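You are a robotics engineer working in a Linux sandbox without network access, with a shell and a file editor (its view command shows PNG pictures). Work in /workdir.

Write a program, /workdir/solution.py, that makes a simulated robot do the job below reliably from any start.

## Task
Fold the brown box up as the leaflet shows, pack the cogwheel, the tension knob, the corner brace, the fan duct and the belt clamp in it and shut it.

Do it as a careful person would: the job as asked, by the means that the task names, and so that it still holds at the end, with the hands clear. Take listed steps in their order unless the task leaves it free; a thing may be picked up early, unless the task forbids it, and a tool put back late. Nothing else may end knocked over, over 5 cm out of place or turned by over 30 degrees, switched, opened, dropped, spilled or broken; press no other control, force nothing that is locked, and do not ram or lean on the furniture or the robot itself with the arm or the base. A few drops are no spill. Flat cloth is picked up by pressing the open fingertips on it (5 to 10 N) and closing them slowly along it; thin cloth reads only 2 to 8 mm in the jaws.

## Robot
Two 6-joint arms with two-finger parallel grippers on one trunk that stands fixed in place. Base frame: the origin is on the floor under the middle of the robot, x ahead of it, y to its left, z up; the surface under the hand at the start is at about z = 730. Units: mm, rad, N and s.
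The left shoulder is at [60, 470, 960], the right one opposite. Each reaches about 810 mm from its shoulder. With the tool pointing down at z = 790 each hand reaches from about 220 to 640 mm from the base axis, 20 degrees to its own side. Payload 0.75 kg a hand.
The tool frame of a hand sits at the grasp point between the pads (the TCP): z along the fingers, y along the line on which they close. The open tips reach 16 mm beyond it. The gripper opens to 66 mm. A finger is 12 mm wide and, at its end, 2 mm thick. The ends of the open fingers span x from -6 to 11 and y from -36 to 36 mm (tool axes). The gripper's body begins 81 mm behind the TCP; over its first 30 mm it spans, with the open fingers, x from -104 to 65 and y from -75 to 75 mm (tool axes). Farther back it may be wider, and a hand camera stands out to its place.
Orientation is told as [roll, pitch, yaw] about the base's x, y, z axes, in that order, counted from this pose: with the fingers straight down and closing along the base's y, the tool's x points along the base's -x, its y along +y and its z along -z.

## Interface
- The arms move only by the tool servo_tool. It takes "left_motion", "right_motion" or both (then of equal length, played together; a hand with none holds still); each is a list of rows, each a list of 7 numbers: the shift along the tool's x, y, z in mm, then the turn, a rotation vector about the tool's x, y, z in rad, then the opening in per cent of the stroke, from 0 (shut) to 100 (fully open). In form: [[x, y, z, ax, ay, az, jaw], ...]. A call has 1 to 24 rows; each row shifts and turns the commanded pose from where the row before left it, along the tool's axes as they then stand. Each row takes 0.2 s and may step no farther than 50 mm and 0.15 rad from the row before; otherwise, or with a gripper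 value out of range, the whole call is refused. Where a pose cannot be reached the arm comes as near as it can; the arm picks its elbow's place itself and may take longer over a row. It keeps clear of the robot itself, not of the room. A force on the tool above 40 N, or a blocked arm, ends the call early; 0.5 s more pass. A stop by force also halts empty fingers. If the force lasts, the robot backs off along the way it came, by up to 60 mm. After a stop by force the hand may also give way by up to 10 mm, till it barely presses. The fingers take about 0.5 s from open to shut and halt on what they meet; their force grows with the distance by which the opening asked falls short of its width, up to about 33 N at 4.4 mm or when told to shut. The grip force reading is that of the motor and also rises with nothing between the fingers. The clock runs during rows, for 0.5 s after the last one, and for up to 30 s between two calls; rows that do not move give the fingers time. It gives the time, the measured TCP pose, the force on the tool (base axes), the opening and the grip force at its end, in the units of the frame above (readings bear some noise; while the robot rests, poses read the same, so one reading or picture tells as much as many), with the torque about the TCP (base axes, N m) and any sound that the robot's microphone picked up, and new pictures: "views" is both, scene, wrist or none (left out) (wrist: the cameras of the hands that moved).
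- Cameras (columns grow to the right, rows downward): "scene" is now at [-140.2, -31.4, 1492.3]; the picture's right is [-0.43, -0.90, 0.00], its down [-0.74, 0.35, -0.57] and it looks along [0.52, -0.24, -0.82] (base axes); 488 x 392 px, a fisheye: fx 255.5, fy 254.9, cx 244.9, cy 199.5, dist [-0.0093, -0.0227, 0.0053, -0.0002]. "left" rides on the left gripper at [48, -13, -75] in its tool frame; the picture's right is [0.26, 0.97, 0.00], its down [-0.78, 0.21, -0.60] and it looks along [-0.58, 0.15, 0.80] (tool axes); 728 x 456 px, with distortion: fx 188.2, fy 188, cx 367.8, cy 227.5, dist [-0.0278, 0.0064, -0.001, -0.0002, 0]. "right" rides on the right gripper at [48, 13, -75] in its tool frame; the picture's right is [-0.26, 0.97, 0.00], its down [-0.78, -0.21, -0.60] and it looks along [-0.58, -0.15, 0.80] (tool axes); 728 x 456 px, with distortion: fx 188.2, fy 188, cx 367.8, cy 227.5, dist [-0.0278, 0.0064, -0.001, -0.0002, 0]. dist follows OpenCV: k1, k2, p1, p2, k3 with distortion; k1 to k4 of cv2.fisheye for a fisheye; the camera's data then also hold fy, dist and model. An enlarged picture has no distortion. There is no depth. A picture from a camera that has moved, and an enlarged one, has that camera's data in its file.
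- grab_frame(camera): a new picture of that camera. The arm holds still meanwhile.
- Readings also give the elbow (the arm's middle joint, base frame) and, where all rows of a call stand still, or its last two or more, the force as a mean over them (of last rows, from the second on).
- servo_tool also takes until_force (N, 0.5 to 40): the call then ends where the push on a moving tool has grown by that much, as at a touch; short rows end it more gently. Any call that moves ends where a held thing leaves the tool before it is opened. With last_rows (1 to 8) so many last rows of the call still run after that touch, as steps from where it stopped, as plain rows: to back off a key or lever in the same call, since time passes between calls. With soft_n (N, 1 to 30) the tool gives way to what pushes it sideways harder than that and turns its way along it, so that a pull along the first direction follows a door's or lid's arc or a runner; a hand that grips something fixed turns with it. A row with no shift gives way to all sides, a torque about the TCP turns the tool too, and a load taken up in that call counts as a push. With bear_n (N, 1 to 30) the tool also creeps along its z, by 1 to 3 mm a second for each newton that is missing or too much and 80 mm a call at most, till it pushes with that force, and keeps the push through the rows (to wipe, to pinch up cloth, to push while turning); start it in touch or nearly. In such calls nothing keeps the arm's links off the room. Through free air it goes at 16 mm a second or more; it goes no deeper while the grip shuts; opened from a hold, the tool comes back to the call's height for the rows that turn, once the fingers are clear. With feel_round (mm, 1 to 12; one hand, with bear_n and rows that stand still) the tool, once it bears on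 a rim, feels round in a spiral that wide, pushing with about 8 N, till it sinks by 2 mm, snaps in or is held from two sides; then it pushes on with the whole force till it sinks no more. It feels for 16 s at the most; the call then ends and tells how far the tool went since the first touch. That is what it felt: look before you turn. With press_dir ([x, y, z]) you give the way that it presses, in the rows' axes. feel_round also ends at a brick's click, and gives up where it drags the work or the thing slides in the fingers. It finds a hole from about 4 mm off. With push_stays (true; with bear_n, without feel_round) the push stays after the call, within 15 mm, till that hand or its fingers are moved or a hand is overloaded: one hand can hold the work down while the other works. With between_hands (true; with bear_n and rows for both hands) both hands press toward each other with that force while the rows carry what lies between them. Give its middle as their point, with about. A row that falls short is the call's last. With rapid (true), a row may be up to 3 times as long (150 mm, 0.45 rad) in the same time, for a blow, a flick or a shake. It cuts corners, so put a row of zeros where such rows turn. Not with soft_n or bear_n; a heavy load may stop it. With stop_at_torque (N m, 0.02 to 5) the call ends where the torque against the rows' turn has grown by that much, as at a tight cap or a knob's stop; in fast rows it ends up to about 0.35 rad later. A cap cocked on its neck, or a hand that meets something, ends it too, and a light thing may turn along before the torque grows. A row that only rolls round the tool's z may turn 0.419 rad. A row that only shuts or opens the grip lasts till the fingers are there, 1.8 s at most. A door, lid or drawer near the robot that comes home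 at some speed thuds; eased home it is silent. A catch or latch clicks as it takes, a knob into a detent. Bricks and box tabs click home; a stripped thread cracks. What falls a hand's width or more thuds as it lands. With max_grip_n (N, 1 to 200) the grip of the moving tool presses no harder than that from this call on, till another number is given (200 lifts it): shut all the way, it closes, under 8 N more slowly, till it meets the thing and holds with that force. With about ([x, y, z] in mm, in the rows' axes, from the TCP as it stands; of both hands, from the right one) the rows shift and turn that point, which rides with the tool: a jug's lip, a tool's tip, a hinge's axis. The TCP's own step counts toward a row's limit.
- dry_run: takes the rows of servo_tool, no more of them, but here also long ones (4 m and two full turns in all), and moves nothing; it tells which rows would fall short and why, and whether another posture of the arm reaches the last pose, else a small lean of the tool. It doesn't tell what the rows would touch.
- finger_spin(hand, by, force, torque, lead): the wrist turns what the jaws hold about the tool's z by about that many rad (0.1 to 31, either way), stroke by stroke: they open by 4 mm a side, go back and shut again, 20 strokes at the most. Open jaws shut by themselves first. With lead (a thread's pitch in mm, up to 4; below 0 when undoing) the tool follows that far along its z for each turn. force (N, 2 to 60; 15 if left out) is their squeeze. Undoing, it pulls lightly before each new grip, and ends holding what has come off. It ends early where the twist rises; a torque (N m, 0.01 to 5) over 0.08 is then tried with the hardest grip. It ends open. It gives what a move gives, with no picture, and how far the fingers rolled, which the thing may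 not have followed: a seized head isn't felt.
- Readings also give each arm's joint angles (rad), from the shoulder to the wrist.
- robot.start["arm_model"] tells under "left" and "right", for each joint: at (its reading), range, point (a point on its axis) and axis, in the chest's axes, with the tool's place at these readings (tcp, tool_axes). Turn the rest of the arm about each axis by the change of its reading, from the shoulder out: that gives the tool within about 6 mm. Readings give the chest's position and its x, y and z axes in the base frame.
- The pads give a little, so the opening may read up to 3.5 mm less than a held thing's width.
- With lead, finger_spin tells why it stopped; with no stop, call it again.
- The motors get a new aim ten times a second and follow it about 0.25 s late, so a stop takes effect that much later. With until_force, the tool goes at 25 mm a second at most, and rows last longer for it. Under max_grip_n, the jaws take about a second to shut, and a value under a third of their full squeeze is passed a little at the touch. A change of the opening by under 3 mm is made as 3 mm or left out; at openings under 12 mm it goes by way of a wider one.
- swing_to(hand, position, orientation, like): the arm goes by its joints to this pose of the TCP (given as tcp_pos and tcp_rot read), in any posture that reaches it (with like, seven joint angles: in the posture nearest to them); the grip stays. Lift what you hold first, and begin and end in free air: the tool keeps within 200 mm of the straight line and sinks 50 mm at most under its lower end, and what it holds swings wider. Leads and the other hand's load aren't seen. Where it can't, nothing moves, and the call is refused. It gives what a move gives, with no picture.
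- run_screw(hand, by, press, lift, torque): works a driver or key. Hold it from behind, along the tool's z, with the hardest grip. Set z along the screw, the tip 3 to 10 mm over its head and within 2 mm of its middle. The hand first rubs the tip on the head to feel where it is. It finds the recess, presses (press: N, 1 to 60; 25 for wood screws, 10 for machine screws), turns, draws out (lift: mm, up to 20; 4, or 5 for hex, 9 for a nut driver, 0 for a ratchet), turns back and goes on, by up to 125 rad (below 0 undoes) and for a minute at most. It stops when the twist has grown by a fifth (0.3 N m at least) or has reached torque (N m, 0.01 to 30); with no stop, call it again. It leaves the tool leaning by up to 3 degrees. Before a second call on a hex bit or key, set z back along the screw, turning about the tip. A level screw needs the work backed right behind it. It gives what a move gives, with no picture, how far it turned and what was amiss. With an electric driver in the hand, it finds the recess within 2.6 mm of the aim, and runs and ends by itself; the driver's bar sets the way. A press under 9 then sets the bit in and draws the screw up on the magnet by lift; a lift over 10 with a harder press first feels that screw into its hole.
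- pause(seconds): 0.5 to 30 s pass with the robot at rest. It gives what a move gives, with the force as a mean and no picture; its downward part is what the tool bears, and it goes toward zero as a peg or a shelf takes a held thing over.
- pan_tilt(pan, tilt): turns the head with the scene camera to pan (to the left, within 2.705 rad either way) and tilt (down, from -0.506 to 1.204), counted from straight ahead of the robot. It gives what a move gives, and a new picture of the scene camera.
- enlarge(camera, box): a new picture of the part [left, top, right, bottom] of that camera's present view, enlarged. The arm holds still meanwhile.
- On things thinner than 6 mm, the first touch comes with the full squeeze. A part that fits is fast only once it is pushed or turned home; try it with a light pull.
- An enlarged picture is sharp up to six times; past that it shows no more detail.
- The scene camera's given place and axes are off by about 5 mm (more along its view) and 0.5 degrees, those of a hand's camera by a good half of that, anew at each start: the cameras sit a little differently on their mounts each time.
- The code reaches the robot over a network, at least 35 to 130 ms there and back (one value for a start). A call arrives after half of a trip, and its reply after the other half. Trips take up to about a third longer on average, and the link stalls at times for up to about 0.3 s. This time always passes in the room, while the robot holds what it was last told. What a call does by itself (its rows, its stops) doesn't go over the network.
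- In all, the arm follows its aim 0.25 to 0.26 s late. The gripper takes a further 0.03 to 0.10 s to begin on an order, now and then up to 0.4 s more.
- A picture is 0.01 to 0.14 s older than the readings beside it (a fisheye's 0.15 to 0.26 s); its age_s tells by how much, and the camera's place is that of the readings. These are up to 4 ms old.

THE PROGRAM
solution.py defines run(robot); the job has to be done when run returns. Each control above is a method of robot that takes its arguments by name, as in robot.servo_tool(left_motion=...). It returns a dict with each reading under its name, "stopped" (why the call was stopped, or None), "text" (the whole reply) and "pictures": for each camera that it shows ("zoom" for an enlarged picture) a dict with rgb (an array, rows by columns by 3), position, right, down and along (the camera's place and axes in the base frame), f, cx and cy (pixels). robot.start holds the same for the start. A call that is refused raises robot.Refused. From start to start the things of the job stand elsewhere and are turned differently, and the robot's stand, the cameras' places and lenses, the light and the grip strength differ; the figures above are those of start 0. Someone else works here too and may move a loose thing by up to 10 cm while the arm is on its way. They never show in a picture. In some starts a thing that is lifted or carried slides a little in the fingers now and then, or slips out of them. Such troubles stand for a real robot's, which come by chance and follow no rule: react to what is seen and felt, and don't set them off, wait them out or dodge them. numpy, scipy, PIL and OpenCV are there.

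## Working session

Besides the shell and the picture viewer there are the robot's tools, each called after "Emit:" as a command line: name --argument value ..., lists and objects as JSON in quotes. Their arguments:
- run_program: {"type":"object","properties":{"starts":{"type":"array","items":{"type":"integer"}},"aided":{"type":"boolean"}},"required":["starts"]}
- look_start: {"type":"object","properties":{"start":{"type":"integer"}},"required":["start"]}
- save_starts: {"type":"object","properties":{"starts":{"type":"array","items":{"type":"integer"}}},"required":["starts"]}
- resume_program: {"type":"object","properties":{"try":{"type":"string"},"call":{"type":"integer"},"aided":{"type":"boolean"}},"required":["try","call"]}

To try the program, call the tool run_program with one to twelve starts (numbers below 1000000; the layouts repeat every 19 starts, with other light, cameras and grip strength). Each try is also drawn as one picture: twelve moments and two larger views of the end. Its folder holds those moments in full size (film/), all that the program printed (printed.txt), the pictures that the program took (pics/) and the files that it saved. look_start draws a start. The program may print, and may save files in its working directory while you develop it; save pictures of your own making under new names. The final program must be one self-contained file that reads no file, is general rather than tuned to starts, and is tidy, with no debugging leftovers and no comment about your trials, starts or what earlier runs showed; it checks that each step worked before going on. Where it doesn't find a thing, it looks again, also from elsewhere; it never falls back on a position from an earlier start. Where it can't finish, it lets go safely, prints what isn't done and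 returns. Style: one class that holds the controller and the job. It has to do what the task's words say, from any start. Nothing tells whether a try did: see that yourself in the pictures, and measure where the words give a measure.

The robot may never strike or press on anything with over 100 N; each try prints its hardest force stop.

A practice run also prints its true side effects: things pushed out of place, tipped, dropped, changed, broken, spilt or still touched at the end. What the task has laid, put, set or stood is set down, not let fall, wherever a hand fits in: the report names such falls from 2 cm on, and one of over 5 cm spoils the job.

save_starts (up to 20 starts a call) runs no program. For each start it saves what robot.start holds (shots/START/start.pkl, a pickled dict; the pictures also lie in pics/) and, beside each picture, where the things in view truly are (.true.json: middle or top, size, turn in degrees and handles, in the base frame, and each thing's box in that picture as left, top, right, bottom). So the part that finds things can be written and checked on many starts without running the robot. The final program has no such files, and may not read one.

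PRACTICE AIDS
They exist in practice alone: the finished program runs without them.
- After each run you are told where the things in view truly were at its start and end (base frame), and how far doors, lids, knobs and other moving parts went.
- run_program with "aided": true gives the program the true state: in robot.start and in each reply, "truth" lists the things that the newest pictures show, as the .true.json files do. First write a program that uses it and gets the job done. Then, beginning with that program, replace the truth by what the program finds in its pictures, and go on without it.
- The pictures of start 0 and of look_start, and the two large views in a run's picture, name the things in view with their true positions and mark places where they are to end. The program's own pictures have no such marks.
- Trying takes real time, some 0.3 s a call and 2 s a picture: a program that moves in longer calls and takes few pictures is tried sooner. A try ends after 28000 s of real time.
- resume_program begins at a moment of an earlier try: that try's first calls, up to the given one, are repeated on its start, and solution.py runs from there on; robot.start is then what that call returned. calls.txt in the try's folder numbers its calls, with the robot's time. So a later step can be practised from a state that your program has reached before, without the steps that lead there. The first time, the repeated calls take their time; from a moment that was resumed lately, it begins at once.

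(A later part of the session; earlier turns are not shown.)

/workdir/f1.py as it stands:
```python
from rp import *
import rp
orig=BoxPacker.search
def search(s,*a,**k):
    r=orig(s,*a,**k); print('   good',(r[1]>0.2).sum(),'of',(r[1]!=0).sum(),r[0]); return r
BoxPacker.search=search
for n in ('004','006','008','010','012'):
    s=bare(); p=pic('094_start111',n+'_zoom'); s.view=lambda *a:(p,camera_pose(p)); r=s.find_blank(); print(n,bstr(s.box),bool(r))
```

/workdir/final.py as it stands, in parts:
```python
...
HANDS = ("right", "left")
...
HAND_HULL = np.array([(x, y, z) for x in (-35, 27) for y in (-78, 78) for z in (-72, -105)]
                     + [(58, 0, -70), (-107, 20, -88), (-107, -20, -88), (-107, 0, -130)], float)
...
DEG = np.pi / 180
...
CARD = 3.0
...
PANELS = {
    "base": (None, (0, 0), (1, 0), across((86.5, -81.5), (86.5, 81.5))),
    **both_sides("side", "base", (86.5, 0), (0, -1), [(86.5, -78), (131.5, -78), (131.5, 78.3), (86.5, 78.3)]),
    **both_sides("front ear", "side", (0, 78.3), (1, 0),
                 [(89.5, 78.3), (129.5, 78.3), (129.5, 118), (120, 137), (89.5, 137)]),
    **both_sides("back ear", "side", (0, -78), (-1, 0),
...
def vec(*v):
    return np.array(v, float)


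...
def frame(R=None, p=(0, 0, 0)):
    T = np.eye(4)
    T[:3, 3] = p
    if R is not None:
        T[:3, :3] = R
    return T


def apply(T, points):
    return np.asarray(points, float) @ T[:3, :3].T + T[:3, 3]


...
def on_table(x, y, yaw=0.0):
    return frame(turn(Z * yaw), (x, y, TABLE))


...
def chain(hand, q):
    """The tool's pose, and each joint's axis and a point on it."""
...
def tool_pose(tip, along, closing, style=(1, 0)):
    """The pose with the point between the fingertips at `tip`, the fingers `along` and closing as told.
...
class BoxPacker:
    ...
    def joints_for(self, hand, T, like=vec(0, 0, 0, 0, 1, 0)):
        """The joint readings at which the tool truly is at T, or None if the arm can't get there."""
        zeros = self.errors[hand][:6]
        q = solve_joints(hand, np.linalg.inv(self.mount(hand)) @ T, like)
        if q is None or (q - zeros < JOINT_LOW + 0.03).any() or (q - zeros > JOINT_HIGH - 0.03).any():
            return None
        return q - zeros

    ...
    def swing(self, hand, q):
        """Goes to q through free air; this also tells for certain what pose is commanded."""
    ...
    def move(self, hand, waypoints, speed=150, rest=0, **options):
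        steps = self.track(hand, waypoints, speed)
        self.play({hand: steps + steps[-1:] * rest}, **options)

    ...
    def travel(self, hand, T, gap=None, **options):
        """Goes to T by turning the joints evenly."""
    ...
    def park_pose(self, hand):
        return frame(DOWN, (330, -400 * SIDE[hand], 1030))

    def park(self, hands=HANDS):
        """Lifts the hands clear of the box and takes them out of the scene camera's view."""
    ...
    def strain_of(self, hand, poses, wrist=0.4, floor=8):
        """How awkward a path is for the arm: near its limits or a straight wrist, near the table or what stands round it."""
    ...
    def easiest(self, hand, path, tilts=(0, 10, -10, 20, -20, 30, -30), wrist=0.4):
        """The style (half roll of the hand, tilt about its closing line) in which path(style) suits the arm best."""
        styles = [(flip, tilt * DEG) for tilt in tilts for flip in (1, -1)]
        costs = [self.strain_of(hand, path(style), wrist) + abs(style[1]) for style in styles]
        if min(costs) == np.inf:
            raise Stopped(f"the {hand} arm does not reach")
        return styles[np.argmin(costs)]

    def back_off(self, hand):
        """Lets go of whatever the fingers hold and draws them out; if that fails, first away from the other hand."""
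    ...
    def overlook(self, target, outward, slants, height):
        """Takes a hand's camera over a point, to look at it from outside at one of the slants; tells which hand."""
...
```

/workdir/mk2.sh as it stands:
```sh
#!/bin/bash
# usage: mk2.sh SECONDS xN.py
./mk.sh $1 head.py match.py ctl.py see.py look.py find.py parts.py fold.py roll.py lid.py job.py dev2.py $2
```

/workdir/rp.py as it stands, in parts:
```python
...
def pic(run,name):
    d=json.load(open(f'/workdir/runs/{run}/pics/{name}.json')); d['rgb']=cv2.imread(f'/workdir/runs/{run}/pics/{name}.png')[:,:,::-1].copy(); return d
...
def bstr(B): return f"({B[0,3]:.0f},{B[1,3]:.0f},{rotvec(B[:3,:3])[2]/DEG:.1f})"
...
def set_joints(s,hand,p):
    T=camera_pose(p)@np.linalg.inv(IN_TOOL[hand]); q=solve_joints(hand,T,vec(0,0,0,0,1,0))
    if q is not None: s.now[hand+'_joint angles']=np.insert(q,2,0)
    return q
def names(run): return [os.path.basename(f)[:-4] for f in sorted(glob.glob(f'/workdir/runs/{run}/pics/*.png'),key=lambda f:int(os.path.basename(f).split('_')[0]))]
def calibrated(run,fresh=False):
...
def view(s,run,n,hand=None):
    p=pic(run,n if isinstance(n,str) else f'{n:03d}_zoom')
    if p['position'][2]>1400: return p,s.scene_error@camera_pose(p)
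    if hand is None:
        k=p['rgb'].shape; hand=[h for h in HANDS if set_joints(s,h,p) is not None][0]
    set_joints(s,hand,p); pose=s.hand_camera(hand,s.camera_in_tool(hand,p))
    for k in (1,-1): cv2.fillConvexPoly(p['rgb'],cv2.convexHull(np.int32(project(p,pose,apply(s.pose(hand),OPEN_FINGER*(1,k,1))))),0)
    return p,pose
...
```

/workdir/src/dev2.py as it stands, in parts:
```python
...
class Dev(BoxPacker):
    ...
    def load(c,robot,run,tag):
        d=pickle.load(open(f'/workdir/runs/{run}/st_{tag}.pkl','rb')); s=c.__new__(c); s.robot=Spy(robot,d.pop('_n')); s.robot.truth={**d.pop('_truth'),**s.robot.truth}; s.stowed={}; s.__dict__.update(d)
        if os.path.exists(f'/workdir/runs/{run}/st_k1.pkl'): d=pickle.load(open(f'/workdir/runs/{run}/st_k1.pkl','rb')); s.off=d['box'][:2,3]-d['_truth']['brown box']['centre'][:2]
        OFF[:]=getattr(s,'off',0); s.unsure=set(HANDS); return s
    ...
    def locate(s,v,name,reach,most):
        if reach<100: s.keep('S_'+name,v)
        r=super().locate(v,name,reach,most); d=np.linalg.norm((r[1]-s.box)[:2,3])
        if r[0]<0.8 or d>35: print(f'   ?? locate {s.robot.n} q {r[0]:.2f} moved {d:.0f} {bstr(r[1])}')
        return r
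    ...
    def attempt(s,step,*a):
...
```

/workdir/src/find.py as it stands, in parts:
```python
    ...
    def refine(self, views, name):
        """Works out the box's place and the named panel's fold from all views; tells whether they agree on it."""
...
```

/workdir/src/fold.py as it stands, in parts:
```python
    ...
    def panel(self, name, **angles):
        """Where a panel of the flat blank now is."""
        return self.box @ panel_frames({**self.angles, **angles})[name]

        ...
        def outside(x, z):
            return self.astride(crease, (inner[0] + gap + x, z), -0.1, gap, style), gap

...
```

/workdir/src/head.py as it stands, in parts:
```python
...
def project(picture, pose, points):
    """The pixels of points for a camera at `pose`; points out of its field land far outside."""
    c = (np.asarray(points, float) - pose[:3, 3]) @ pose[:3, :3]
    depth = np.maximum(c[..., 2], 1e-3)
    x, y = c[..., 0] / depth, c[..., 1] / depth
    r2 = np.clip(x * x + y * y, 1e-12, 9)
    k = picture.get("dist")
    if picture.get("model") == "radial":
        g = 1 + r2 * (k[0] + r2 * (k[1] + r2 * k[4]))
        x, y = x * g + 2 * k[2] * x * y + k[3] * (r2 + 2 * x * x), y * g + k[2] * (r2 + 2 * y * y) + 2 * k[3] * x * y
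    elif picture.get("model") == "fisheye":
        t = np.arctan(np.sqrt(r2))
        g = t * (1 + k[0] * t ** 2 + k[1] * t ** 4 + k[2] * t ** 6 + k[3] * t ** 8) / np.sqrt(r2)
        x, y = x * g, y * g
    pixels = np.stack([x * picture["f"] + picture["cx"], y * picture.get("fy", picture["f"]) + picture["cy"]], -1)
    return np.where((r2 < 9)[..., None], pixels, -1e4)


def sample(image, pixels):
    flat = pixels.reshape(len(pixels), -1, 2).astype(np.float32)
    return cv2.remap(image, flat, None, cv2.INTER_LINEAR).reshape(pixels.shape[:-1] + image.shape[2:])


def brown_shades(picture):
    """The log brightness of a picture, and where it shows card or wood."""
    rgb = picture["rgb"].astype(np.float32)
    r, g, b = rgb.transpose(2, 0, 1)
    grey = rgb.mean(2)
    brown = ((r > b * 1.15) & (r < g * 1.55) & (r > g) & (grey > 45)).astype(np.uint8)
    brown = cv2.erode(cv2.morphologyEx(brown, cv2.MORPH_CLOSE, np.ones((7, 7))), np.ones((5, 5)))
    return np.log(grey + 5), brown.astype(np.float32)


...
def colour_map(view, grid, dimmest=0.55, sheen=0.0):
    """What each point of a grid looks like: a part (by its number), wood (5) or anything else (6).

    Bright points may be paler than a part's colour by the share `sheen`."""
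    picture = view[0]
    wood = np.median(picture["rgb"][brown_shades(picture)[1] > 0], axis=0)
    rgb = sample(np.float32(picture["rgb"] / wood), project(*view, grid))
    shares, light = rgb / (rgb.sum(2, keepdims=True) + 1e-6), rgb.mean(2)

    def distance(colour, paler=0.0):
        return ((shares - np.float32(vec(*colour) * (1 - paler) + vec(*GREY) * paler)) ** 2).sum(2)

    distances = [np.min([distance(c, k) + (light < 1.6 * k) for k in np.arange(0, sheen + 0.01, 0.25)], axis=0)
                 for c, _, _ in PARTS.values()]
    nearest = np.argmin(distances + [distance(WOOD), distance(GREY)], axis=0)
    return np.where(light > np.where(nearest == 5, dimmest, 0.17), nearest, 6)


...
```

View /workdir/v/a.png

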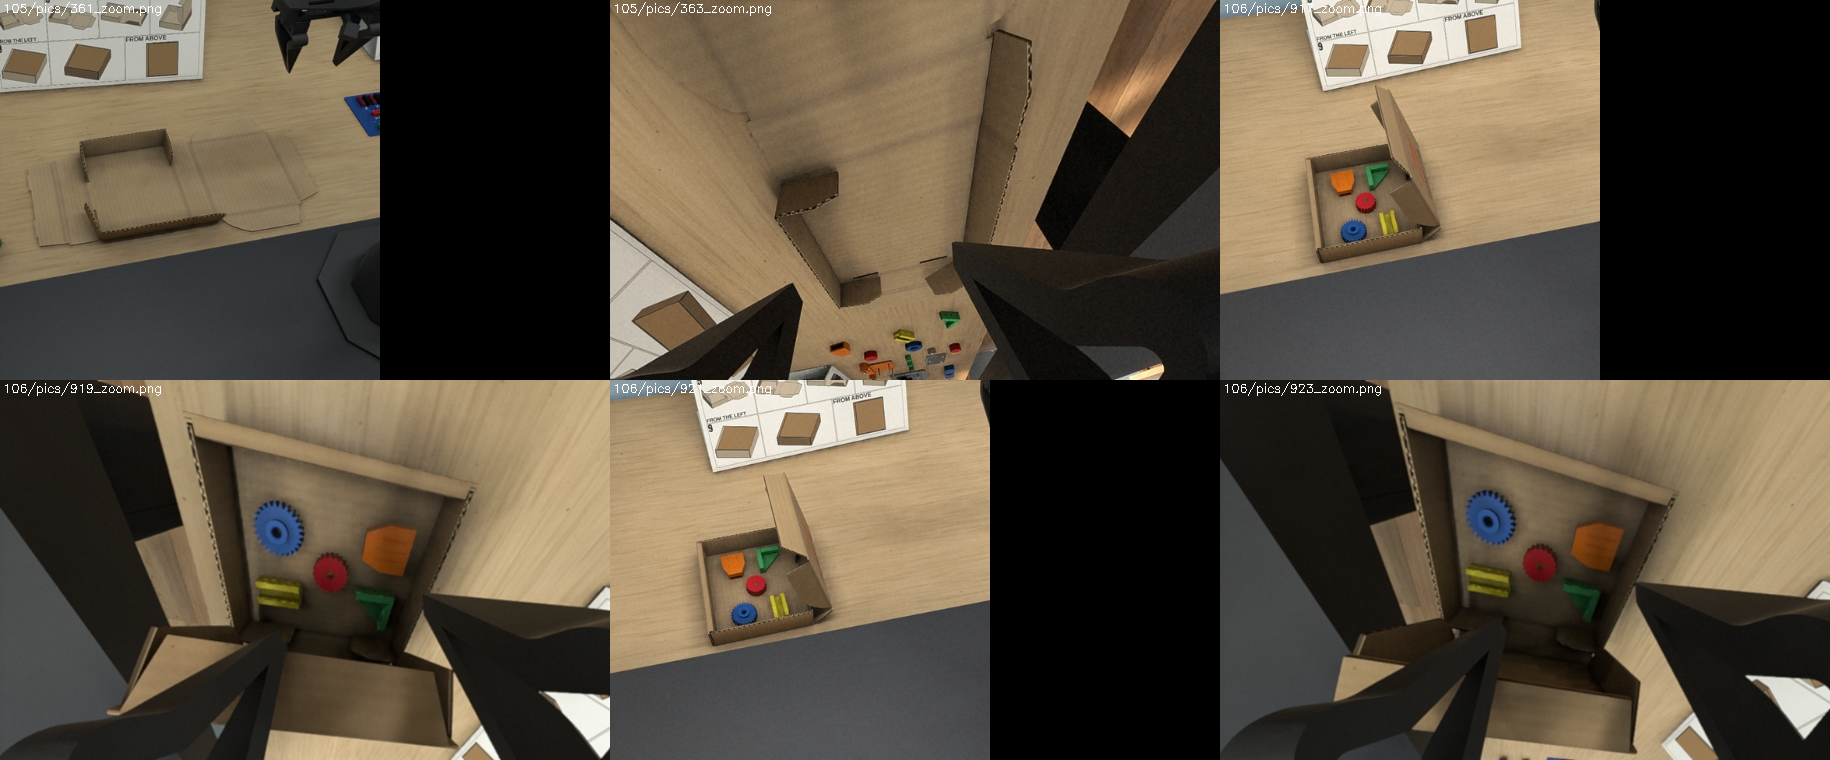

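```bash
cd /workdir
cat > f5.py <<'E'
from rp import *
s=calibrated('094_start105'); print(s.errors['right'][:6]/DEG, s.errors['right'][12:15], bstr(s.box))
for run in ('094_start105','094_start100','094_start101','094_start102'):
  s=calibrated(run); print(run,s.errors['right'][:6]/DEG)
  s.box=on_table(364,-184); s.angles.update({'side-':85*DEG,'side+':87*DEG})
  name='back ear-'; k=-1; _,(_,y),axis,_=PANELS[name]
  for start in (0,-20*DEG):
    peak=154*DEG
    def at(angle,style): return s.panel(name,**{name:angle})@tool_pose(vec(k*116,y+axis[0]*30,CARD/2),-k*X,Z,style)
    def path(style):
        above=[at(a,style)@frame(p=(0,0,-45)) for a in (start,np.pi/2)]
        return [above[0],*(at(a,style) for a in np.linspace(start,peak,6)),above[1]]
    full=[round(s.strain_of('right',path((f,0))),2) for f in (1,-1)]
    if min(full)>2.5: peak=min(peak,start+125*DEG)
    st=s.easiest('right',path); T=at(start,st); q=s.joints_for('right',T); H=apply(chain('right',q)[0],HAND_HULL)
    print('  ',round(start/DEG),full,st[0],round(st[1]/DEG),round(s.strain_of('right',path(st)),2),q,'minx',H[H[:,0].argmin()],'tool x',T[:3,0])
E
python3 f5.py; grep -h "robot's body" runs/*/log.txt | cut -c1-260 | sort | uniq -c | sort -rn | head -5
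```

```text
[-1.31 -0.26 -0.03  3.96 -0.62 -6.44] [-0.24 -1.9  -1.27] (324,-184,9.7)
094_start105 [-1.31 -0.26 -0.03  3.96 -0.62 -6.44]
   0 [np.float64(0.29), inf] 1 0 0.29 [ 0.77  0.22  2.43 -0.21  0.45  2.55] minx [ 182.69 -321.49  873.49] tool x [0. 1. 0.]
   -20 [np.float64(1.85), inf] 1 0 1.85 [ 0.8   0.22  2.45 -0.22  0.44  2.94] minx [ 166.05 -290.93  871.  ] tool x [0.34 0.94 0.03]
094_start100 [ 0.58  0.07 -0.12  0.36 -2.61  0.16]
   0 [np.float64(0.07), inf] 1 0 0.07 [ 0.72  0.22  2.43 -0.13  0.48  2.42] minx [ 185.41 -332.41  878.31] tool x [0. 1. 0.]
   -20 [np.float64(1.3), inf] 1 0 1.3 [ 0.76  0.21  2.45 -0.14  0.47  2.8 ] minx [ 168.23 -301.82  875.97] tool x [0.34 0.94 0.03]
094_start101 [-0.02 -0.1   0.04 -0.4   1.46 -3.48]
   0 [np.float64(0.07), inf] 1 0 0.07 [ 0.74  0.22  2.44 -0.13  0.4   2.49] minx [ 185.   -320.64  871.76] tool x [0. 1. 0.]
   -20 [np.float64(1.68), inf] 1 0 1.68 [ 0.77  0.21  2.46 -0.14  0.39  2.88] minx [ 169.33 -289.57  871.11] tool x [0.34 0.94 0.03]
094_start102 [ 0.47 -0.23  0.28 -1.49 -0.02  1.03]
   0 [np.float64(0.07), inf] 1 0 0.07 [ 0.73  0.22  2.43 -0.11  0.44  2.41] minx [ 188.31 -326.07  875.12] tool x [0. 1. 0.]
   -20 [np.float64(1.28), inf] 1 0 1.28 [ 0.76  0.21  2.45 -0.12  0.42  2.8 ] minx [ 171.23 -295.29  873.93] tool x [0.34 0.94 0.03]
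      1 right hand would fall short: row 1, 2, 3, 4, 5, 6, 7, 8, 9, 10, 11, 12, 13 (row 1: the arm would meet the robot's body; short by 10.0 mm and 0.0 rad; another posture of the arm reaches the last pose)
      1    :: 490 ["left hand out of reach, approached as far as the arm can: row 3 (row 3: the arm would meet the robot's body; short by 4.0 mm and 0.0 rad)"]
      1    :: 349 ["left hand out of reach, approached as far as the arm can: row 1 (row 1: the arm would meet the robot's body; short by 8.0 mm and 0.0 rad)"]
      1    :: 336 ["left hand out of reach, approached as far as the arm can: row 2 (row 2: the arm would meet the robot's body; short by 5.0 mm and 0.0 rad)"]
      1    :: 242 ["right hand out of reach, approached as far as the arm can: row 3 (row 3: the arm would meet the robot's body; short by 4.0 mm and 0.0 rad)"]
```

```bash
cd /workdir; cat > src/x35.py <<'E'
def run(robot):
    d=Dev(robot); d.errors,d.scene_error,_=pickle.load(open('/workdir/runs/094_start105/cal2.pkl','rb'))
    for h in HANDS: d.swing(h,d.joints_for(h,d.park_pose(h)))
    name='back ear-'; k=-1; _,(_,y),axis,_=PANELS[name]
    for bx,by,start,tilt in [(364,-184,0,0),(364,-184,-20,0),(375,-184,0,0),(385,-184,0,0),(364,-165,0,0),(364,-205,0,0),(364,-184,0,10),(364,-184,0,-10),(350,-184,0,0)]:
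        d.box=on_table(bx,by); d.angles.update({'side-':85*DEG,'side+':87*DEG})
        T=d.panel(name,**{name:start*DEG})@tool_pose(vec(k*116,y+axis[0]*30,CARD/2),-k*X,Z,(1,tilt*DEG))
        print('case',bx,by,start,tilt)
        try:
            d.travel('right',T@frame(p=(0,0,-45)),26); d.move('right',[(T,26)],80,rest=1); print('   ok',np.array(d.now['right_tcp_pos']))
        except Stopped as e: print('   stop',e,np.array(d.now['right_tcp_pos']),np.array(d.now['right_tcp_rot'])/DEG); d.back_off('right')
E
./mk2.sh 600 x35.py
```

```text
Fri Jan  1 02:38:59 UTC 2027
```

Emit:
run_program --starts '[105]' --aided true

```text
start 105: the program ran to its end; ended at 31 s after 20 calls; force stops 0; side effects: none; picture: runs/095_start105/film.png
truly, at the start (base frame, mm): brown box middle [321.0, -185.0, 731.0], turned -170.0 degrees; cogwheel middle [368.0, 197.0, 738.0], turned 84.0 degrees; brown box inside top [322.0, -187.0, 733.0], turned -170.0 degrees; tension knob middle [448.0, 0.0, 738.0], turned -81.0 degrees; corner brace middle [520.0, -98.0, 739.0], turned -62.0 degrees; fan duct middle [527.0, 123.0, 738.0], turned 13.0 degrees; belt clamp middle [382.0, 117.0, 738.0], turned 131.0 degrees; brown box left side middle [429.0, -166.0, 731.0], turned to 0.0 degrees (shut 90.0, open 0.0); brown box left front ear middle [410.0, -61.0, 731.0], turned to -0.0 degrees (shut 90.0, open 0.0); brown box front wall middle [303.0, -82.0, 731.0], turned to -0.0 degrees (shut 90.0, open 0.0); brown box left back ear middle [446.0, -268.0, 731.0], turned to 0.0 degrees (shut 90.0, open 0.0); brown box back wall middle [339.0, -288.0, 731.0], turned to -0.0 degrees (shut 90.0, open 0.0); brown box wall top middle [299.0, -57.0, 731.0],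 turned to -0.0 degrees (shut 90.0, open 0.0); brown box inner wall middle [295.0, -32.0, 731.0], turned to -0.0 degrees (shut 90.0, open 0.0); top bearing middle [325.0, 260.0, 735.0], turned -90.0 degrees; hand knob middle [265.0, 260.0, 739.0], turned -90.0 degrees
truly, at the end (base frame, mm): brown box middle [321.0, -185.0, 731.0], turned -170.0 degrees; cogwheel middle [368.0, 197.0, 738.0], turned 84.0 degrees; brown box inside top [322.0, -187.0, 733.0], turned -170.0 degrees; tension knob middle [448.0, 0.0, 738.0], turned -81.0 degrees; corner brace middle [520.0, -98.0, 739.0], turned -62.0 degrees; fan duct middle [527.0, 123.0, 738.0], turned 13.0 degrees; belt clamp middle [382.0, 117.0, 738.0], turned 131.0 degrees; brown box right back ear middle [232.0, -306.0, 731.0], turned to 0.0 degrees (shut 90.0, open 0.0); brown box back wall middle [339.0, -288.0, 731.0], turned to -0.0 degrees (shut 90.0, open 0.0); brown box right side middle [214.0, -204.0, 731.0], turned to -0.0 degrees (shut 90.0, open 0.0); brown box right lid wing middle [259.0, -405.0, 731.0], turned to 0.0 degrees (shut 90.0, open 0.0); brown box lid middle [356.0, -385.0, 731.0], turned to -0.0 degrees (shut 90.0, open 0.0); brown box left back ear middle [446.0, -268.0, 731.0], turned to 0.0 degrees (shut 90.0, open 0.0); brown box left lid wing middle [455.0, -371.0, 731.0], turned to 0.0 degrees (shut 90.0, open 0.0); brown box left side middle [429.0, -166.0, 731.0], turned to 0.0 degrees (shut 90.0, open 0.0); brown box front wall middle [303.0, -82.0, 731.0], turned to -0.0 degrees (shut 90.0, open 0.0)
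truly, parts that move: brown box left side turns from 90 (shut) to 0 (open) degrees: 0 at the start, 0 to 0 on the way, 0 at the end; brown box left front ear turns from 90 (shut) to 0 (open) degrees: -0 at the start, -0 to -0 on the way, -0 at the end; brown box front wall turns from 90 (shut) to 0 (open) degrees: -0 at the start, -0 to -0 on the way, -0 at the end; brown box left back ear turns from 90 (shut) to 0 (open) degrees: 0 at the start, 0 to 0 on the way, 0 at the end; brown box back wall turns from 90 (shut) to 0 (open) degrees: -0 at the start, -0 to -0 on the way, -0 at the end; brown box wall top turns from 90 (shut) to 0 (open) degrees: -0 at the start, -0 to -0 on the way, -0 at the end; brown box inner wall turns from 90 (shut) to 0 (open) degrees: -0 at the start, -0 to -0 on the way, -0 at the end; brown box lid turns from 90 (shut) to 0 (open) degrees: -0 at the start, -0 to -0 on the way, -0 at the end
```

```bash
cd /workdir; cut -c1-230 runs/095_start105/log.txt
```

```text
case 364 -184 0 0
   ok [ 271.7 -292.1  774.9]
case 364 -184 -20 0
   ok [ 260.5 -288.6  774.8]
case 375 -184 0 0
   ok [ 281.7 -290.9  778.6]
case 385 -184 0 0
   ok [ 293.2 -290.9  777. ]
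case 364 -165 0 0
   ok [ 271.7 -272.9  776.4]
case 364 -205 0 0
   ok [ 272.8 -311.4  775.4]
case 364 -184 0 10
   ok [ 269.5 -292.3  776.5]
case 364 -184 0 -10
   ok [ 273.3 -287.6  780.3]
case 350 -184 0 0
   ok [ 258.9 -291.4  776.8]
```

```bash
cd /workdir; cat runs/094_start105/pics/363_zoom.json; echo; cat > src/x35.py <<'E'
def run(robot):
    d=Dev(robot); d.errors,d.scene_error,_=pickle.load(open('/workdir/runs/094_start105/cal2.pkl','rb'))
    for h in HANDS: d.swing(h,d.joints_for(h,d.park_pose(h)))
    name='back ear-'; d.robot.pause=lambda **k: d.now
    for bx,by,side,start in [(364,-184,85,0),(364,-184,75,0),(364,-184,80,-10),(364,-184,80,10)]:
        d.box=on_table(bx,by); d.angles.update({'side-':side*DEG,'side+':87*DEG,name:start*DEG})
        print('case',bx,by,side,start); d.park(); h=d.overlook(apply(d.box,(0,-120,0)),-Y,(20,15,10,5,0,-5),220); print(h,d.aim[h]*1.0,d.robot.n)
        d.attempt(d.turn_ear,name,154*DEG); print(d.robot.n,np.array(d.now['right_tcp_pos']))
E
./mk2.sh 600 x35.py; cat > f6.py <<'E'
from rp import *
s=calibrated('094_start105'); print(set_joints(s,'right',pic('094_start105','363_zoom')))
vs=[view(s,'094_start105',361),view(s,'094_start105',363,'right')]
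s.box=on_table(364,-184); s.angles.update({'side-':80*DEG,'side+':87*DEG,'front ear+':88*DEG,'front ear-':88*DEG,'back ear+':90*DEG})
print(s.refine(vs,'back ear-'),bstr(s.box),{k:round(v/DEG) for k,v in s.angles.items()})
E
python3 f6.py
```

```text
{"position": [354.7, -382.1, 949.5], "right": [-0.9519, 0.2738, 0.1372], "down": [0.2617, 0.4947, 0.8287], "along": [0.159, 0.8248, -0.5425], "f": 296.5, "cx": 313.2, "cy": 375.8, "age_s": 0.041}
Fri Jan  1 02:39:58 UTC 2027
[ 0.26  0.06  2.12  0.47  0.94 -1.53]
True (365,-186,-0.7) {'base': 0, 'side+': 87, 'side-': 77, 'front ear+': 89, 'front ear-': 92, 'back ear+': 91, 'back ear-': 0, 'front': 0, 'top': 0, 'inner': 0, 'back': 0, 'lid': 0, 'wing+': 0, 'wing-': 0, 'flap': 0}
```

Emit:
run_program --starts '[105]' --aided true

```text
start 105: the program ran to its end; ended at 86 s after 34 calls; force stops 0; side effects: none; picture: runs/096_start105/film.png
truly, at the start (base frame, mm): brown box middle [321.0, -185.0, 731.0], turned -170.0 degrees; cogwheel middle [368.0, 197.0, 738.0], turned 84.0 degrees; brown box inside top [322.0, -187.0, 733.0], turned -170.0 degrees; tension knob middle [448.0, 0.0, 738.0], turned -81.0 degrees; corner brace middle [520.0, -98.0, 739.0], turned -62.0 degrees; fan duct middle [527.0, 123.0, 738.0], turned 13.0 degrees; belt clamp middle [382.0, 117.0, 738.0], turned 131.0 degrees; brown box left side middle [429.0, -166.0, 731.0], turned to 0.0 degrees (shut 90.0, open 0.0); brown box left front ear middle [410.0, -61.0, 731.0], turned to -0.0 degrees (shut 90.0, open 0.0); brown box front wall middle [303.0, -82.0, 731.0], turned to -0.0 degrees (shut 90.0, open 0.0); brown box left back ear middle [446.0, -268.0, 731.0], turned to 0.0 degrees (shut 90.0, open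 0.0); brown box back wall middle [339.0, -288.0, 731.0], turned to -0.0 degrees (shut 90.0, open 0.0); brown box wall top middle [299.0, -57.0, 731.0], turned to -0.0 degrees (shut 90.0, open 0.0); brown box inner wall middle [295.0, -32.0, 731.0], turned to -0.0 degrees (shut 90.0, open 0.0); top bearing middle [325.0, 260.0, 735.0], turned -90.0 degrees; hand knob middle [265.0, 260.0, 739.0], turned -90.0 degrees
truly, at the end (base frame, mm): brown box middle [321.0, -185.0, 731.0], turned -170.0 degrees; cogwheel middle [368.0, 197.0, 738.0], turned 84.0 degrees; brown box inside top [322.0, -187.0, 733.0], turned -170.0 degrees; tension knob middle [448.0, 0.0, 738.0], turned -81.0 degrees; corner brace middle [520.0, -98.0, 739.0], turned -62.0 degrees; fan duct middle [527.0, 123.0, 738.0], turned 13.0 degrees; belt clamp middle [382.0, 117.0, 738.0], turned 131.0 degrees; brown box back wall middle [339.0, -288.0, 731.0], turned to -0.0 degrees (shut 90.0, open 0.0); brown box right back ear middle [232.0, -306.0, 731.0], turned to 0.0 degrees (shut 90.0, open 0.0); brown box right side middle [214.0, -204.0, 731.0], turned to -0.0 degrees (shut 90.0, open 0.0); brown box left back ear middle [446.0, -268.0, 731.0], turned to 0.0 degrees (shut 90.0, open 0.0); brown box lid middle [356.0, -385.0, 731.0], turned to -0.0 degrees (shut 90.0, open 0.0); brown box left side middle [429.0, -166.0, 731.0], turned to 0.0 degrees (shut 90.0, open 0.0); brown box right lid wing middle [259.0, -405.0, 731.0], turned to 0.0 degrees (shut 90.0, open 0.0); brown box left lid wing middle [455.0, -371.0, 731.0], turned to 0.0 degrees (shut 90.0, open 0.0); brown box front wall middle [303.0, -82.0, 731.0], turned to -0.0 degrees (shut 90.0, open 0.0)
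truly, parts that move: brown box left side turns from 90 (shut) to 0 (open) degrees: 0 at the start, 0 to 0 on the way, 0 at the end; brown box left front ear turns from 90 (shut) to 0 (open) degrees: -0 at the start, -0 to -0 on the way, -0 at the end; brown box front wall turns from 90 (shut) to 0 (open) degrees: -0 at the start, -0 to -0 on the way, -0 at the end; brown box left back ear turns from 90 (shut) to 0 (open) degrees: 0 at the start, 0 to 0 on the way, 0 at the end; brown box back wall turns from 90 (shut) to 0 (open) degrees: -0 at the start, -0 to -0 on the way, -0 at the end; brown box wall top turns from 90 (shut) to 0 (open) degrees: -0 at the start, -0 to -0 on the way, -0 at the end; brown box inner wall turns from 90 (shut) to 0 (open) degrees: -0 at the start, -0 to -0 on the way, -0 at the end; brown box lid turns from 90 (shut) to 0 (open) degrees: -0 at the start, -0 to -0 on the way, -0 at the end
```

```bash
cd /workdir; cut -c1-230 runs/096_start105/log.txt
```

```text
case 364 -184 85 0
right [ 0.3  0.1  2.1  0.5  0.9 -1.5] 3
   > 3 turn_ear back ear-
11 [ 299.1 -260.7  817.9]
case 364 -184 75 0
right [ 0.3  0.1  2.1  0.5  0.9 -1.5] 14
   > 14 turn_ear back ear-
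   :: 17 ["right hand out of reach, approached as far as the arm can: row 2 (row 2: the arm would meet the robot's body; short by 10.0 mm and 0.0 rad)"]
   STOP turn_ear self.move(hand, [(T, 26)], 80, rest=1) out of reach
18 [ 246.1 -323.9  851.7]
case 364 -184 80 -10
right [ 0.3  0.1  2.1  0.5  0.9 -1.5] 21
   > 21 turn_ear back ear-
   :: 23 ["right hand out of reach, approached as far as the arm can: row 3 (row 3: the arm would meet the robot's body; short by 5.0 mm and 0.0 rad)"]
   STOP turn_ear self.move(hand, [(T, 26)], 80, rest=1) out of reach
24 [ 258.1 -294.5  839.5]
case 364 -184 80 10
right [ 0.3  0.1  2.1  0.5  0.9 -1.5] 27
   > 27 turn_ear back ear-
34 [ 318.9 -264.5  818.1]
```

```bash
cd /workdir; cat > f7.py <<'E'
from rp import *
import rp
run='094_start106'; s=calibrated(run); N=names(run); print(N[-9:]); print(s.errors['right'][:6]/DEG,s.errors['left'][:6]/DEG)
base={'side-':89.7,'side+':89.8,'front ear+':89.6,'front ear-':89.6,'back ear+':90,'back ear-':90,'front':89.4,'top':94,'inner':85,'wing+':90,'wing-':92,'flap':70,'back':33,'lid':0}
from plot import grid as G
ims=[]
for a,b,box in ((N[-6],N[-5],(335,-10)),(N[-4],N[-3],(335,-10)),(N[-2],N[-1],(335,-10))):
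    s.box=on_table(*box); s.angles.update({k:v*DEG for k,v in base.items()})
    v=view(s,run,a); fit=s.locate(v,'lid',50,7.5); print(a,'locate',round(fit[0],2),bstr(fit[1]),[round(fit[2][k]/DEG) for k in ('back','lid','flap')])
    _,s.box,s.angles=fit
    for h in HANDS:
        if set_joints(s,h,pic(run,b)) is None: continue
        w=view(s,run,b,h); 
        if h=='left' or 1:
            box0,ang0=s.box,s.angles; r=s.refine([v,w],'lid'); print('  ',h,r,bstr(s.box),[round(s.angles[k]/DEG) for k in ('back','lid','flap','wing+','wing-')]); s.box,s.angles=box0,ang0
            ims.append(cv2.resize(w[0]['rgb'][:,:,::-1],None,fx=.6,fy=.6))
    ims.append(cv2.resize(v[0]['rgb'][:,:,::-1],None,fx=.6,fy=.6))
cv2.imwrite('v/a.png',G(ims,3))
E
python3 f7.py
```

```text
['863_zoom', '873_zoom', '875_zoom', '877_zoom', '879_zoom', '917_zoom', '919_zoom', '921_zoom', '923_zoom']
[ 0.66 -0.   -0.13 -2.09  1.47  2.86] [-0.17  0.08 -0.25  0.47  1.3  -2.11]
877_zoom locate 0.96 (333,-12,0.4) [34, 1, 70]
   right True (333,-12,-0.9) [35, 2, 64, 91, 93]
   left False (333,-12,0.4) [34, 1, 70, 90, 92]
917_zoom locate 0.75 (331,-16,0.8) [57, 60, 70]
   right False (331,-16,0.8) [57, 60, 70, 90, 92]
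   left True (333,-14,1.1) [85, 95, 57, 91, 89]
921_zoom locate 0.78 (322,-18,0.9) [66, 62, 70]
   right True (325,-17,1.1) [84, 93, 66, 91, 91]
   left False (322,-18,0.9) [66, 62, 70, 90, 92]
```

View /workdir/v/a.png

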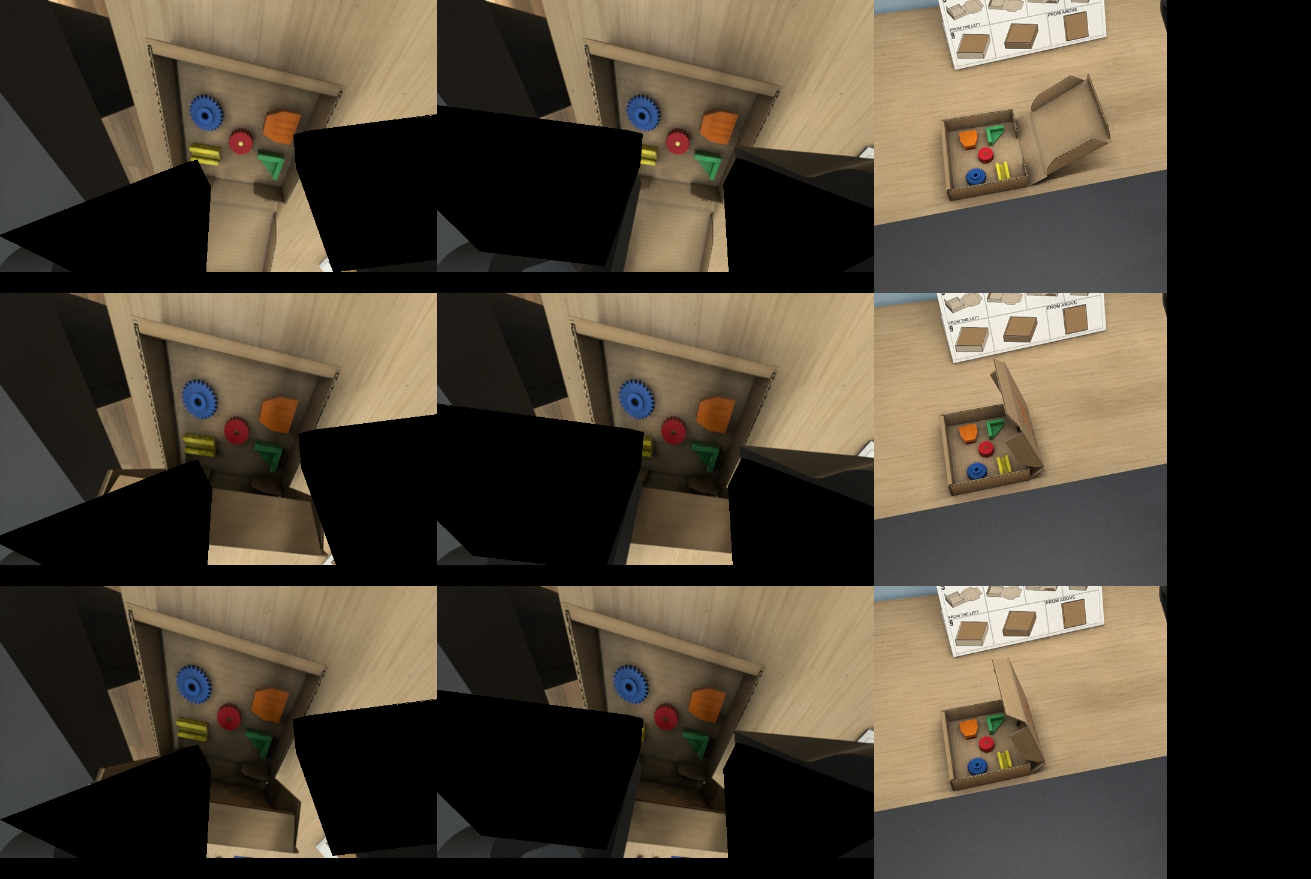

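```bash
cd /workdir; cat src/x32.py; ./lg 086 | cut -c1-150 | tail -42
```

```text
def run(robot):
    global TRACE,CHUNK,ZMAX,FULL
    t=robot.start['clock']
    if t<1500:
        d=Dev.load(robot,'084_start30','358')
        TRACE=('front','top','inner','side+'); CHUNK=12; ZMAX=100; d.QUIET=('shift','press','carry'); d.LIMIT=2; d.go(6,6)
    else:
        d=Dev.load(robot,'084_start22','975'); TRACE=('back','lid','flap'); CHUNK=5
        d.QUIET=('shift',); d.LIMIT=3; d.go(12,12)
    TRACE=False; d.park(); robot.pause(seconds=20); robot.grab_frame(camera='scene')
##### 086_start22 
== 12 shutting the lid (call 975) (334,-15,0.4) [29,5] > 980 close_lid
987r -285,61 w50 F0,4 (333,-14,1.0) 29,5,66
988r -251,66 w50 F-1,-5  29,5,66
989r -216,84 w50 F-2,-7  36,6,66
990r -182,113 w50 F-2,-7 (333,-13,1.0) 47,9,66
991r -147,126 w50 F-6,2  58,11,66
992r -105,124 w50 F-7,2  74,14,66
993r -88,96 w50 F1,4  84,14,66
994r -97,57 w50 F-0,2  80,11,66
995r -132,36 w50 F2,5  59,10,66
996r -117,49 w50 F-3,-6  66,11,66
997r -90,60 w50 F-9,4  87,10,66
998r -85,72 w14 F-2,-6  90,10,66
999r -72,96 w14 F-8,1  91,17,66
1000r -62,95 w14 F-7,2  91,27,66
1001r -58,97 w14 F-8,5  91,29,66
1002r -56,99|-66,91 w14 F-6,3 (333,-12,1.0) 91,29,66
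1003r -52,99|-72,82 w27 F2,5  90,31,66
1004r -39,82|-92,45 w65 F-8,5  90,52,66
1005l 118,104 w50 F-6,-6  91,53,66
1006r -40,71|-93,34 w65 F-8,6 (333,-9,1.0) 91,62,66
1007l 90,109 w50 F7,3  91,62,66
1008l 74,91 w50 F9,5  90,63,89
1009l 68,90 w50 F10,4 (333,-14,0.0) 85,74,87
1010l 71,87 w50 F2,4 (333,-17,1.0) 85,74,79
1011l 73,85 w50 F-1,4  85,75,75
1012r -31,70|-85,33 w66 F-5,2 (333,-16,0.0) 85,75,77
1013l 67,89 w50 F17,5 (332,-16,0.0) 85,74,100
1014l 65,84 w50 F12,4  85,74,112
1015l 64,84 w50 F8,3  85,74,114
1016l 70,66 w50 F3,3 (333,-17,0.0) 86,80,118
1016r -27,64|-84,36 w64 F-13,8  86,80,118
1017l 72,48 w50 F7,11 (333,-18,0.0) 86,85,112
1017r -26,58|-84,33 w63 F-9,6  86,85,112
1018r -27,59|-85,36 w63 F-4,8  87,85,112
1019l 120,91 w50 F-7,-6 (333,-16,-1.0) 87,86,90
1020r -31,51|-91,30 w63 F-8,5  88,91,88
1025r -50,118|-107,98 w60 F10,-4  88,95,85
1026l 99,102 w50 F-8,-6  88,95,85 (333,-17,-0.5) [90,90]true[88,95] END cpu 14 {'front ear+': 90, 'front': 89, 'top': 92, 'side+': 90, 'inner': 87, 'f
```

```bash
cd /workdir; python3 - <<'E'
def sub(p,a,b):
    t=open(p).read(); assert t.count(a)==1,(p,a,t.count(a)); open(p,'w').write(t.replace(a,b))
# A. colours relative to the wood
sub('src/head.py','''    r, g, b = rgb.transpose(2, 0, 1)
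    grey = rgb.mean(2)
    brown = ((r > b * 1.15) & (r < g * 1.55) & (r > g) & (grey > 45)).astype(np.uint8)
    brown = cv2.erode(cv2.morphologyEx(brown, cv2.MORPH_CLOSE, np.ones((7, 7))), np.ones((5, 5)))
    return np.log(grey + 5), brown.astype(np.float32)
''','''    r, g, b = (cv2.blur(rgb, (3, 3)) / wood_colour(picture)).transpose(2, 0, 1)
    brown = np.uint8((r > 0.73 * b) & (r < 1.28 * g) & (r > 0.82 * g) & (g > 0.36))
    brown = cv2.erode(cv2.morphologyEx(brown, cv2.MORPH_CLOSE, np.ones((7, 7))), np.ones((5, 5)))
    return np.log(rgb.mean(2) + 5), np.float32(brown)
''')
sub('src/head.py','''def brown_shades(picture):
''','''def wood_colour(picture):
    """The colour that the table and the card have in a picture."""
    rgb = np.float32(picture["rgb"][::3, ::3]).reshape(-1, 3)
    r, g, b = rgb.T
    warm = (r > 1.33 * b) & (r < 1.6 * g) & (r > g) & (r > 60)
    return np.median(rgb[warm], axis=0) if warm.any() else vec(150, 122, 90)


def brown_shades(picture):
''')
sub('src/head.py','''    picture = view[0]
    wood = np.median(picture["rgb"][brown_shades(picture)[1] > 0], axis=0)
    rgb = sample(np.float32(picture["rgb"] / wood), project(*view, grid))
''','''    rgb = sample(np.float32(view[0]["rgb"] / wood_colour(view[0])), project(*view, grid))
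''')
# B. projection
sub('src/head.py','''points out of its field land far outside."""''','''points out of its field land outside the picture."""''')
sub('src/head.py','''    depth = np.maximum(c[..., 2], 1e-3)
    x, y = c[..., 0] / depth, c[..., 1] / depth
    r2 = np.clip(x * x + y * y, 1e-12, 9)
''','''    depth = np.maximum(c[..., 2], np.hypot(c[..., 0], c[..., 1]) / 3 + 1e-3)
    x, y = c[..., 0] / depth, c[..., 1] / depth
    r2 = x * x + y * y + 1e-12
''')
sub('src/head.py','''    pixels = np.stack([x * picture["f"] + picture["cx"], y * picture.get("fy", picture["f"]) + picture["cy"]], -1)
    return np.where((r2 < 9)[..., None], pixels, -1e4)
''','''    return np.stack([x * picture["f"] + picture["cx"], y * picture.get("fy", picture["f"]) + picture["cy"]], -1)
''')
E
cat > f8.py <<'E'
from rp import *
import collections
R=collections.defaultdict(list)
for d in sorted(glob.glob('runs/094_start*'))+sorted(glob.glob('runs/088_start*'))+sorted(glob.glob('runs/084_start*')):
    run=d[5:]; N=names(run); out=run
    for h in HANDS:
        n=[x for x in N if x.endswith(h)]; n=n[min(2,len(n)-1)]; p=pic(run,n); w=wood_colour(p); k=p['dist']; r2=9
        out+=f"  {h} {w[0]:.0f} {w[0]/w[2]:.2f} {w[0]/w[1]:.2f} g3={1+r2*(k[0]+r2*(k[1]+r2*k[4])):.2f}"
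    print(out)
E
python3 f8.py; python3 f1.py | grep -v good
```

```text
094_start100  right 132 1.67 1.21 g3=1.27  left 145 1.81 1.27 g3=1.27
094_start101  right 141 1.62 1.21 g3=1.27  left 130 1.65 1.21 g3=1.27
094_start102  right 174 1.64 1.21 g3=1.27  left 152 1.69 1.25 g3=1.27
094_start103  right 118 1.71 1.23 g3=1.27  left 135 1.57 1.16 g3=1.27
094_start104  right 151 1.76 1.27 g3=1.27  left 118 1.74 1.27 g3=1.27
094_start105  right 135 1.63 1.21 g3=1.27  left 151 1.66 1.24 g3=1.27
094_start106  right 155 1.49 1.13 g3=1.27  left 175 1.65 1.20 g3=1.27
094_start107  right 145 1.99 1.31 g3=1.27  left 141 1.86 1.27 g3=1.27
094_start108  right 100 1.61 1.23 g3=1.27  left 100 1.52 1.18 g3=1.27
094_start109  right 135 1.61 1.17 g3=1.27  left 133 1.58 1.18 g3=1.27
094_start110  right 139 1.74 1.26 g3=1.27  left 133 1.73 1.23 g3=1.27
094_start111  right 173 1.92 1.28 g3=1.27  left 147 1.96 1.29 g3=1.27
088_start33  right 123 1.66 1.21 g3=1.27  left 126 1.94 1.34 g3=1.27
088_start34  right 135 1.65 1.21 g3=1.27  left 138 1.66 1.24 g3=1.27
088_start35  right 143 1.74 1.22 g3=1.27  left 124 1.72 1.22 g3=1.27
088_start36  right 136 1.62 1.23 g3=1.27  left 133 1.55 1.19 g3=1.27
088_start37  right 131 1.66 1.20 g3=1.27  left 126 1.75 1.22 g3=1.27
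088_start38  right 127 1.46 1.12 g3=1.27  left 154 1.50 1.14 g3=1.27
088_start40  right 142 1.87 1.28 g3=1.27  left 133 1.93 1.29 g3=1.27
088_start43  right 132 1.57 1.19 g3=1.27  left 113 1.59 1.19 g3=1.27
088_start44  right 133 1.80 1.27 g3=1.27  left 136 1.70 1.20 g3=1.27
088_start45  right 162 1.80 1.28 g3=1.27  left 160 1.90 1.29 g3=1.27
088_start67  right 103 1.78 1.26 g3=1.27  left 132 1.69 1.23 g3=1.27
084_start20  right 153 1.72 1.22 g3=1.27  left 177 1.81 1.26 g3=1.27
084_start22  right 128 1.64 1.22 g3=1.27  left 154 1.79 1.27 g3=1.27
084_start23  right 163 1.79 1.27 g3=1.27  left 161 1.73 1.27 g3=1.27
084_start27  right 156 1.47 1.14 g3=1.27  left 165 1.63 1.23 g3=1.27
084_start28  right 126 1.70 1.21 g3=1.27  left 111 1.73 1.21 g3=1.27
084_start30  right 123 1.62 1.19 g3=1.27  left 130 1.71 1.23 g3=1.27
084_start31  right 137 1.59 1.21 g3=1.27  left 140 1.52 1.20 g3=1.27
084_start32  right 159 1.71 1.23 g3=1.27  left 142 1.73 1.25 g3=1.27
004 (302,-122,-7.5) True
006 (304,-122,-7.5) True
008 (302,-120,-7.5) True
010 (304,-124,-7.5) True
012 (300,-118,-7.5) True
```

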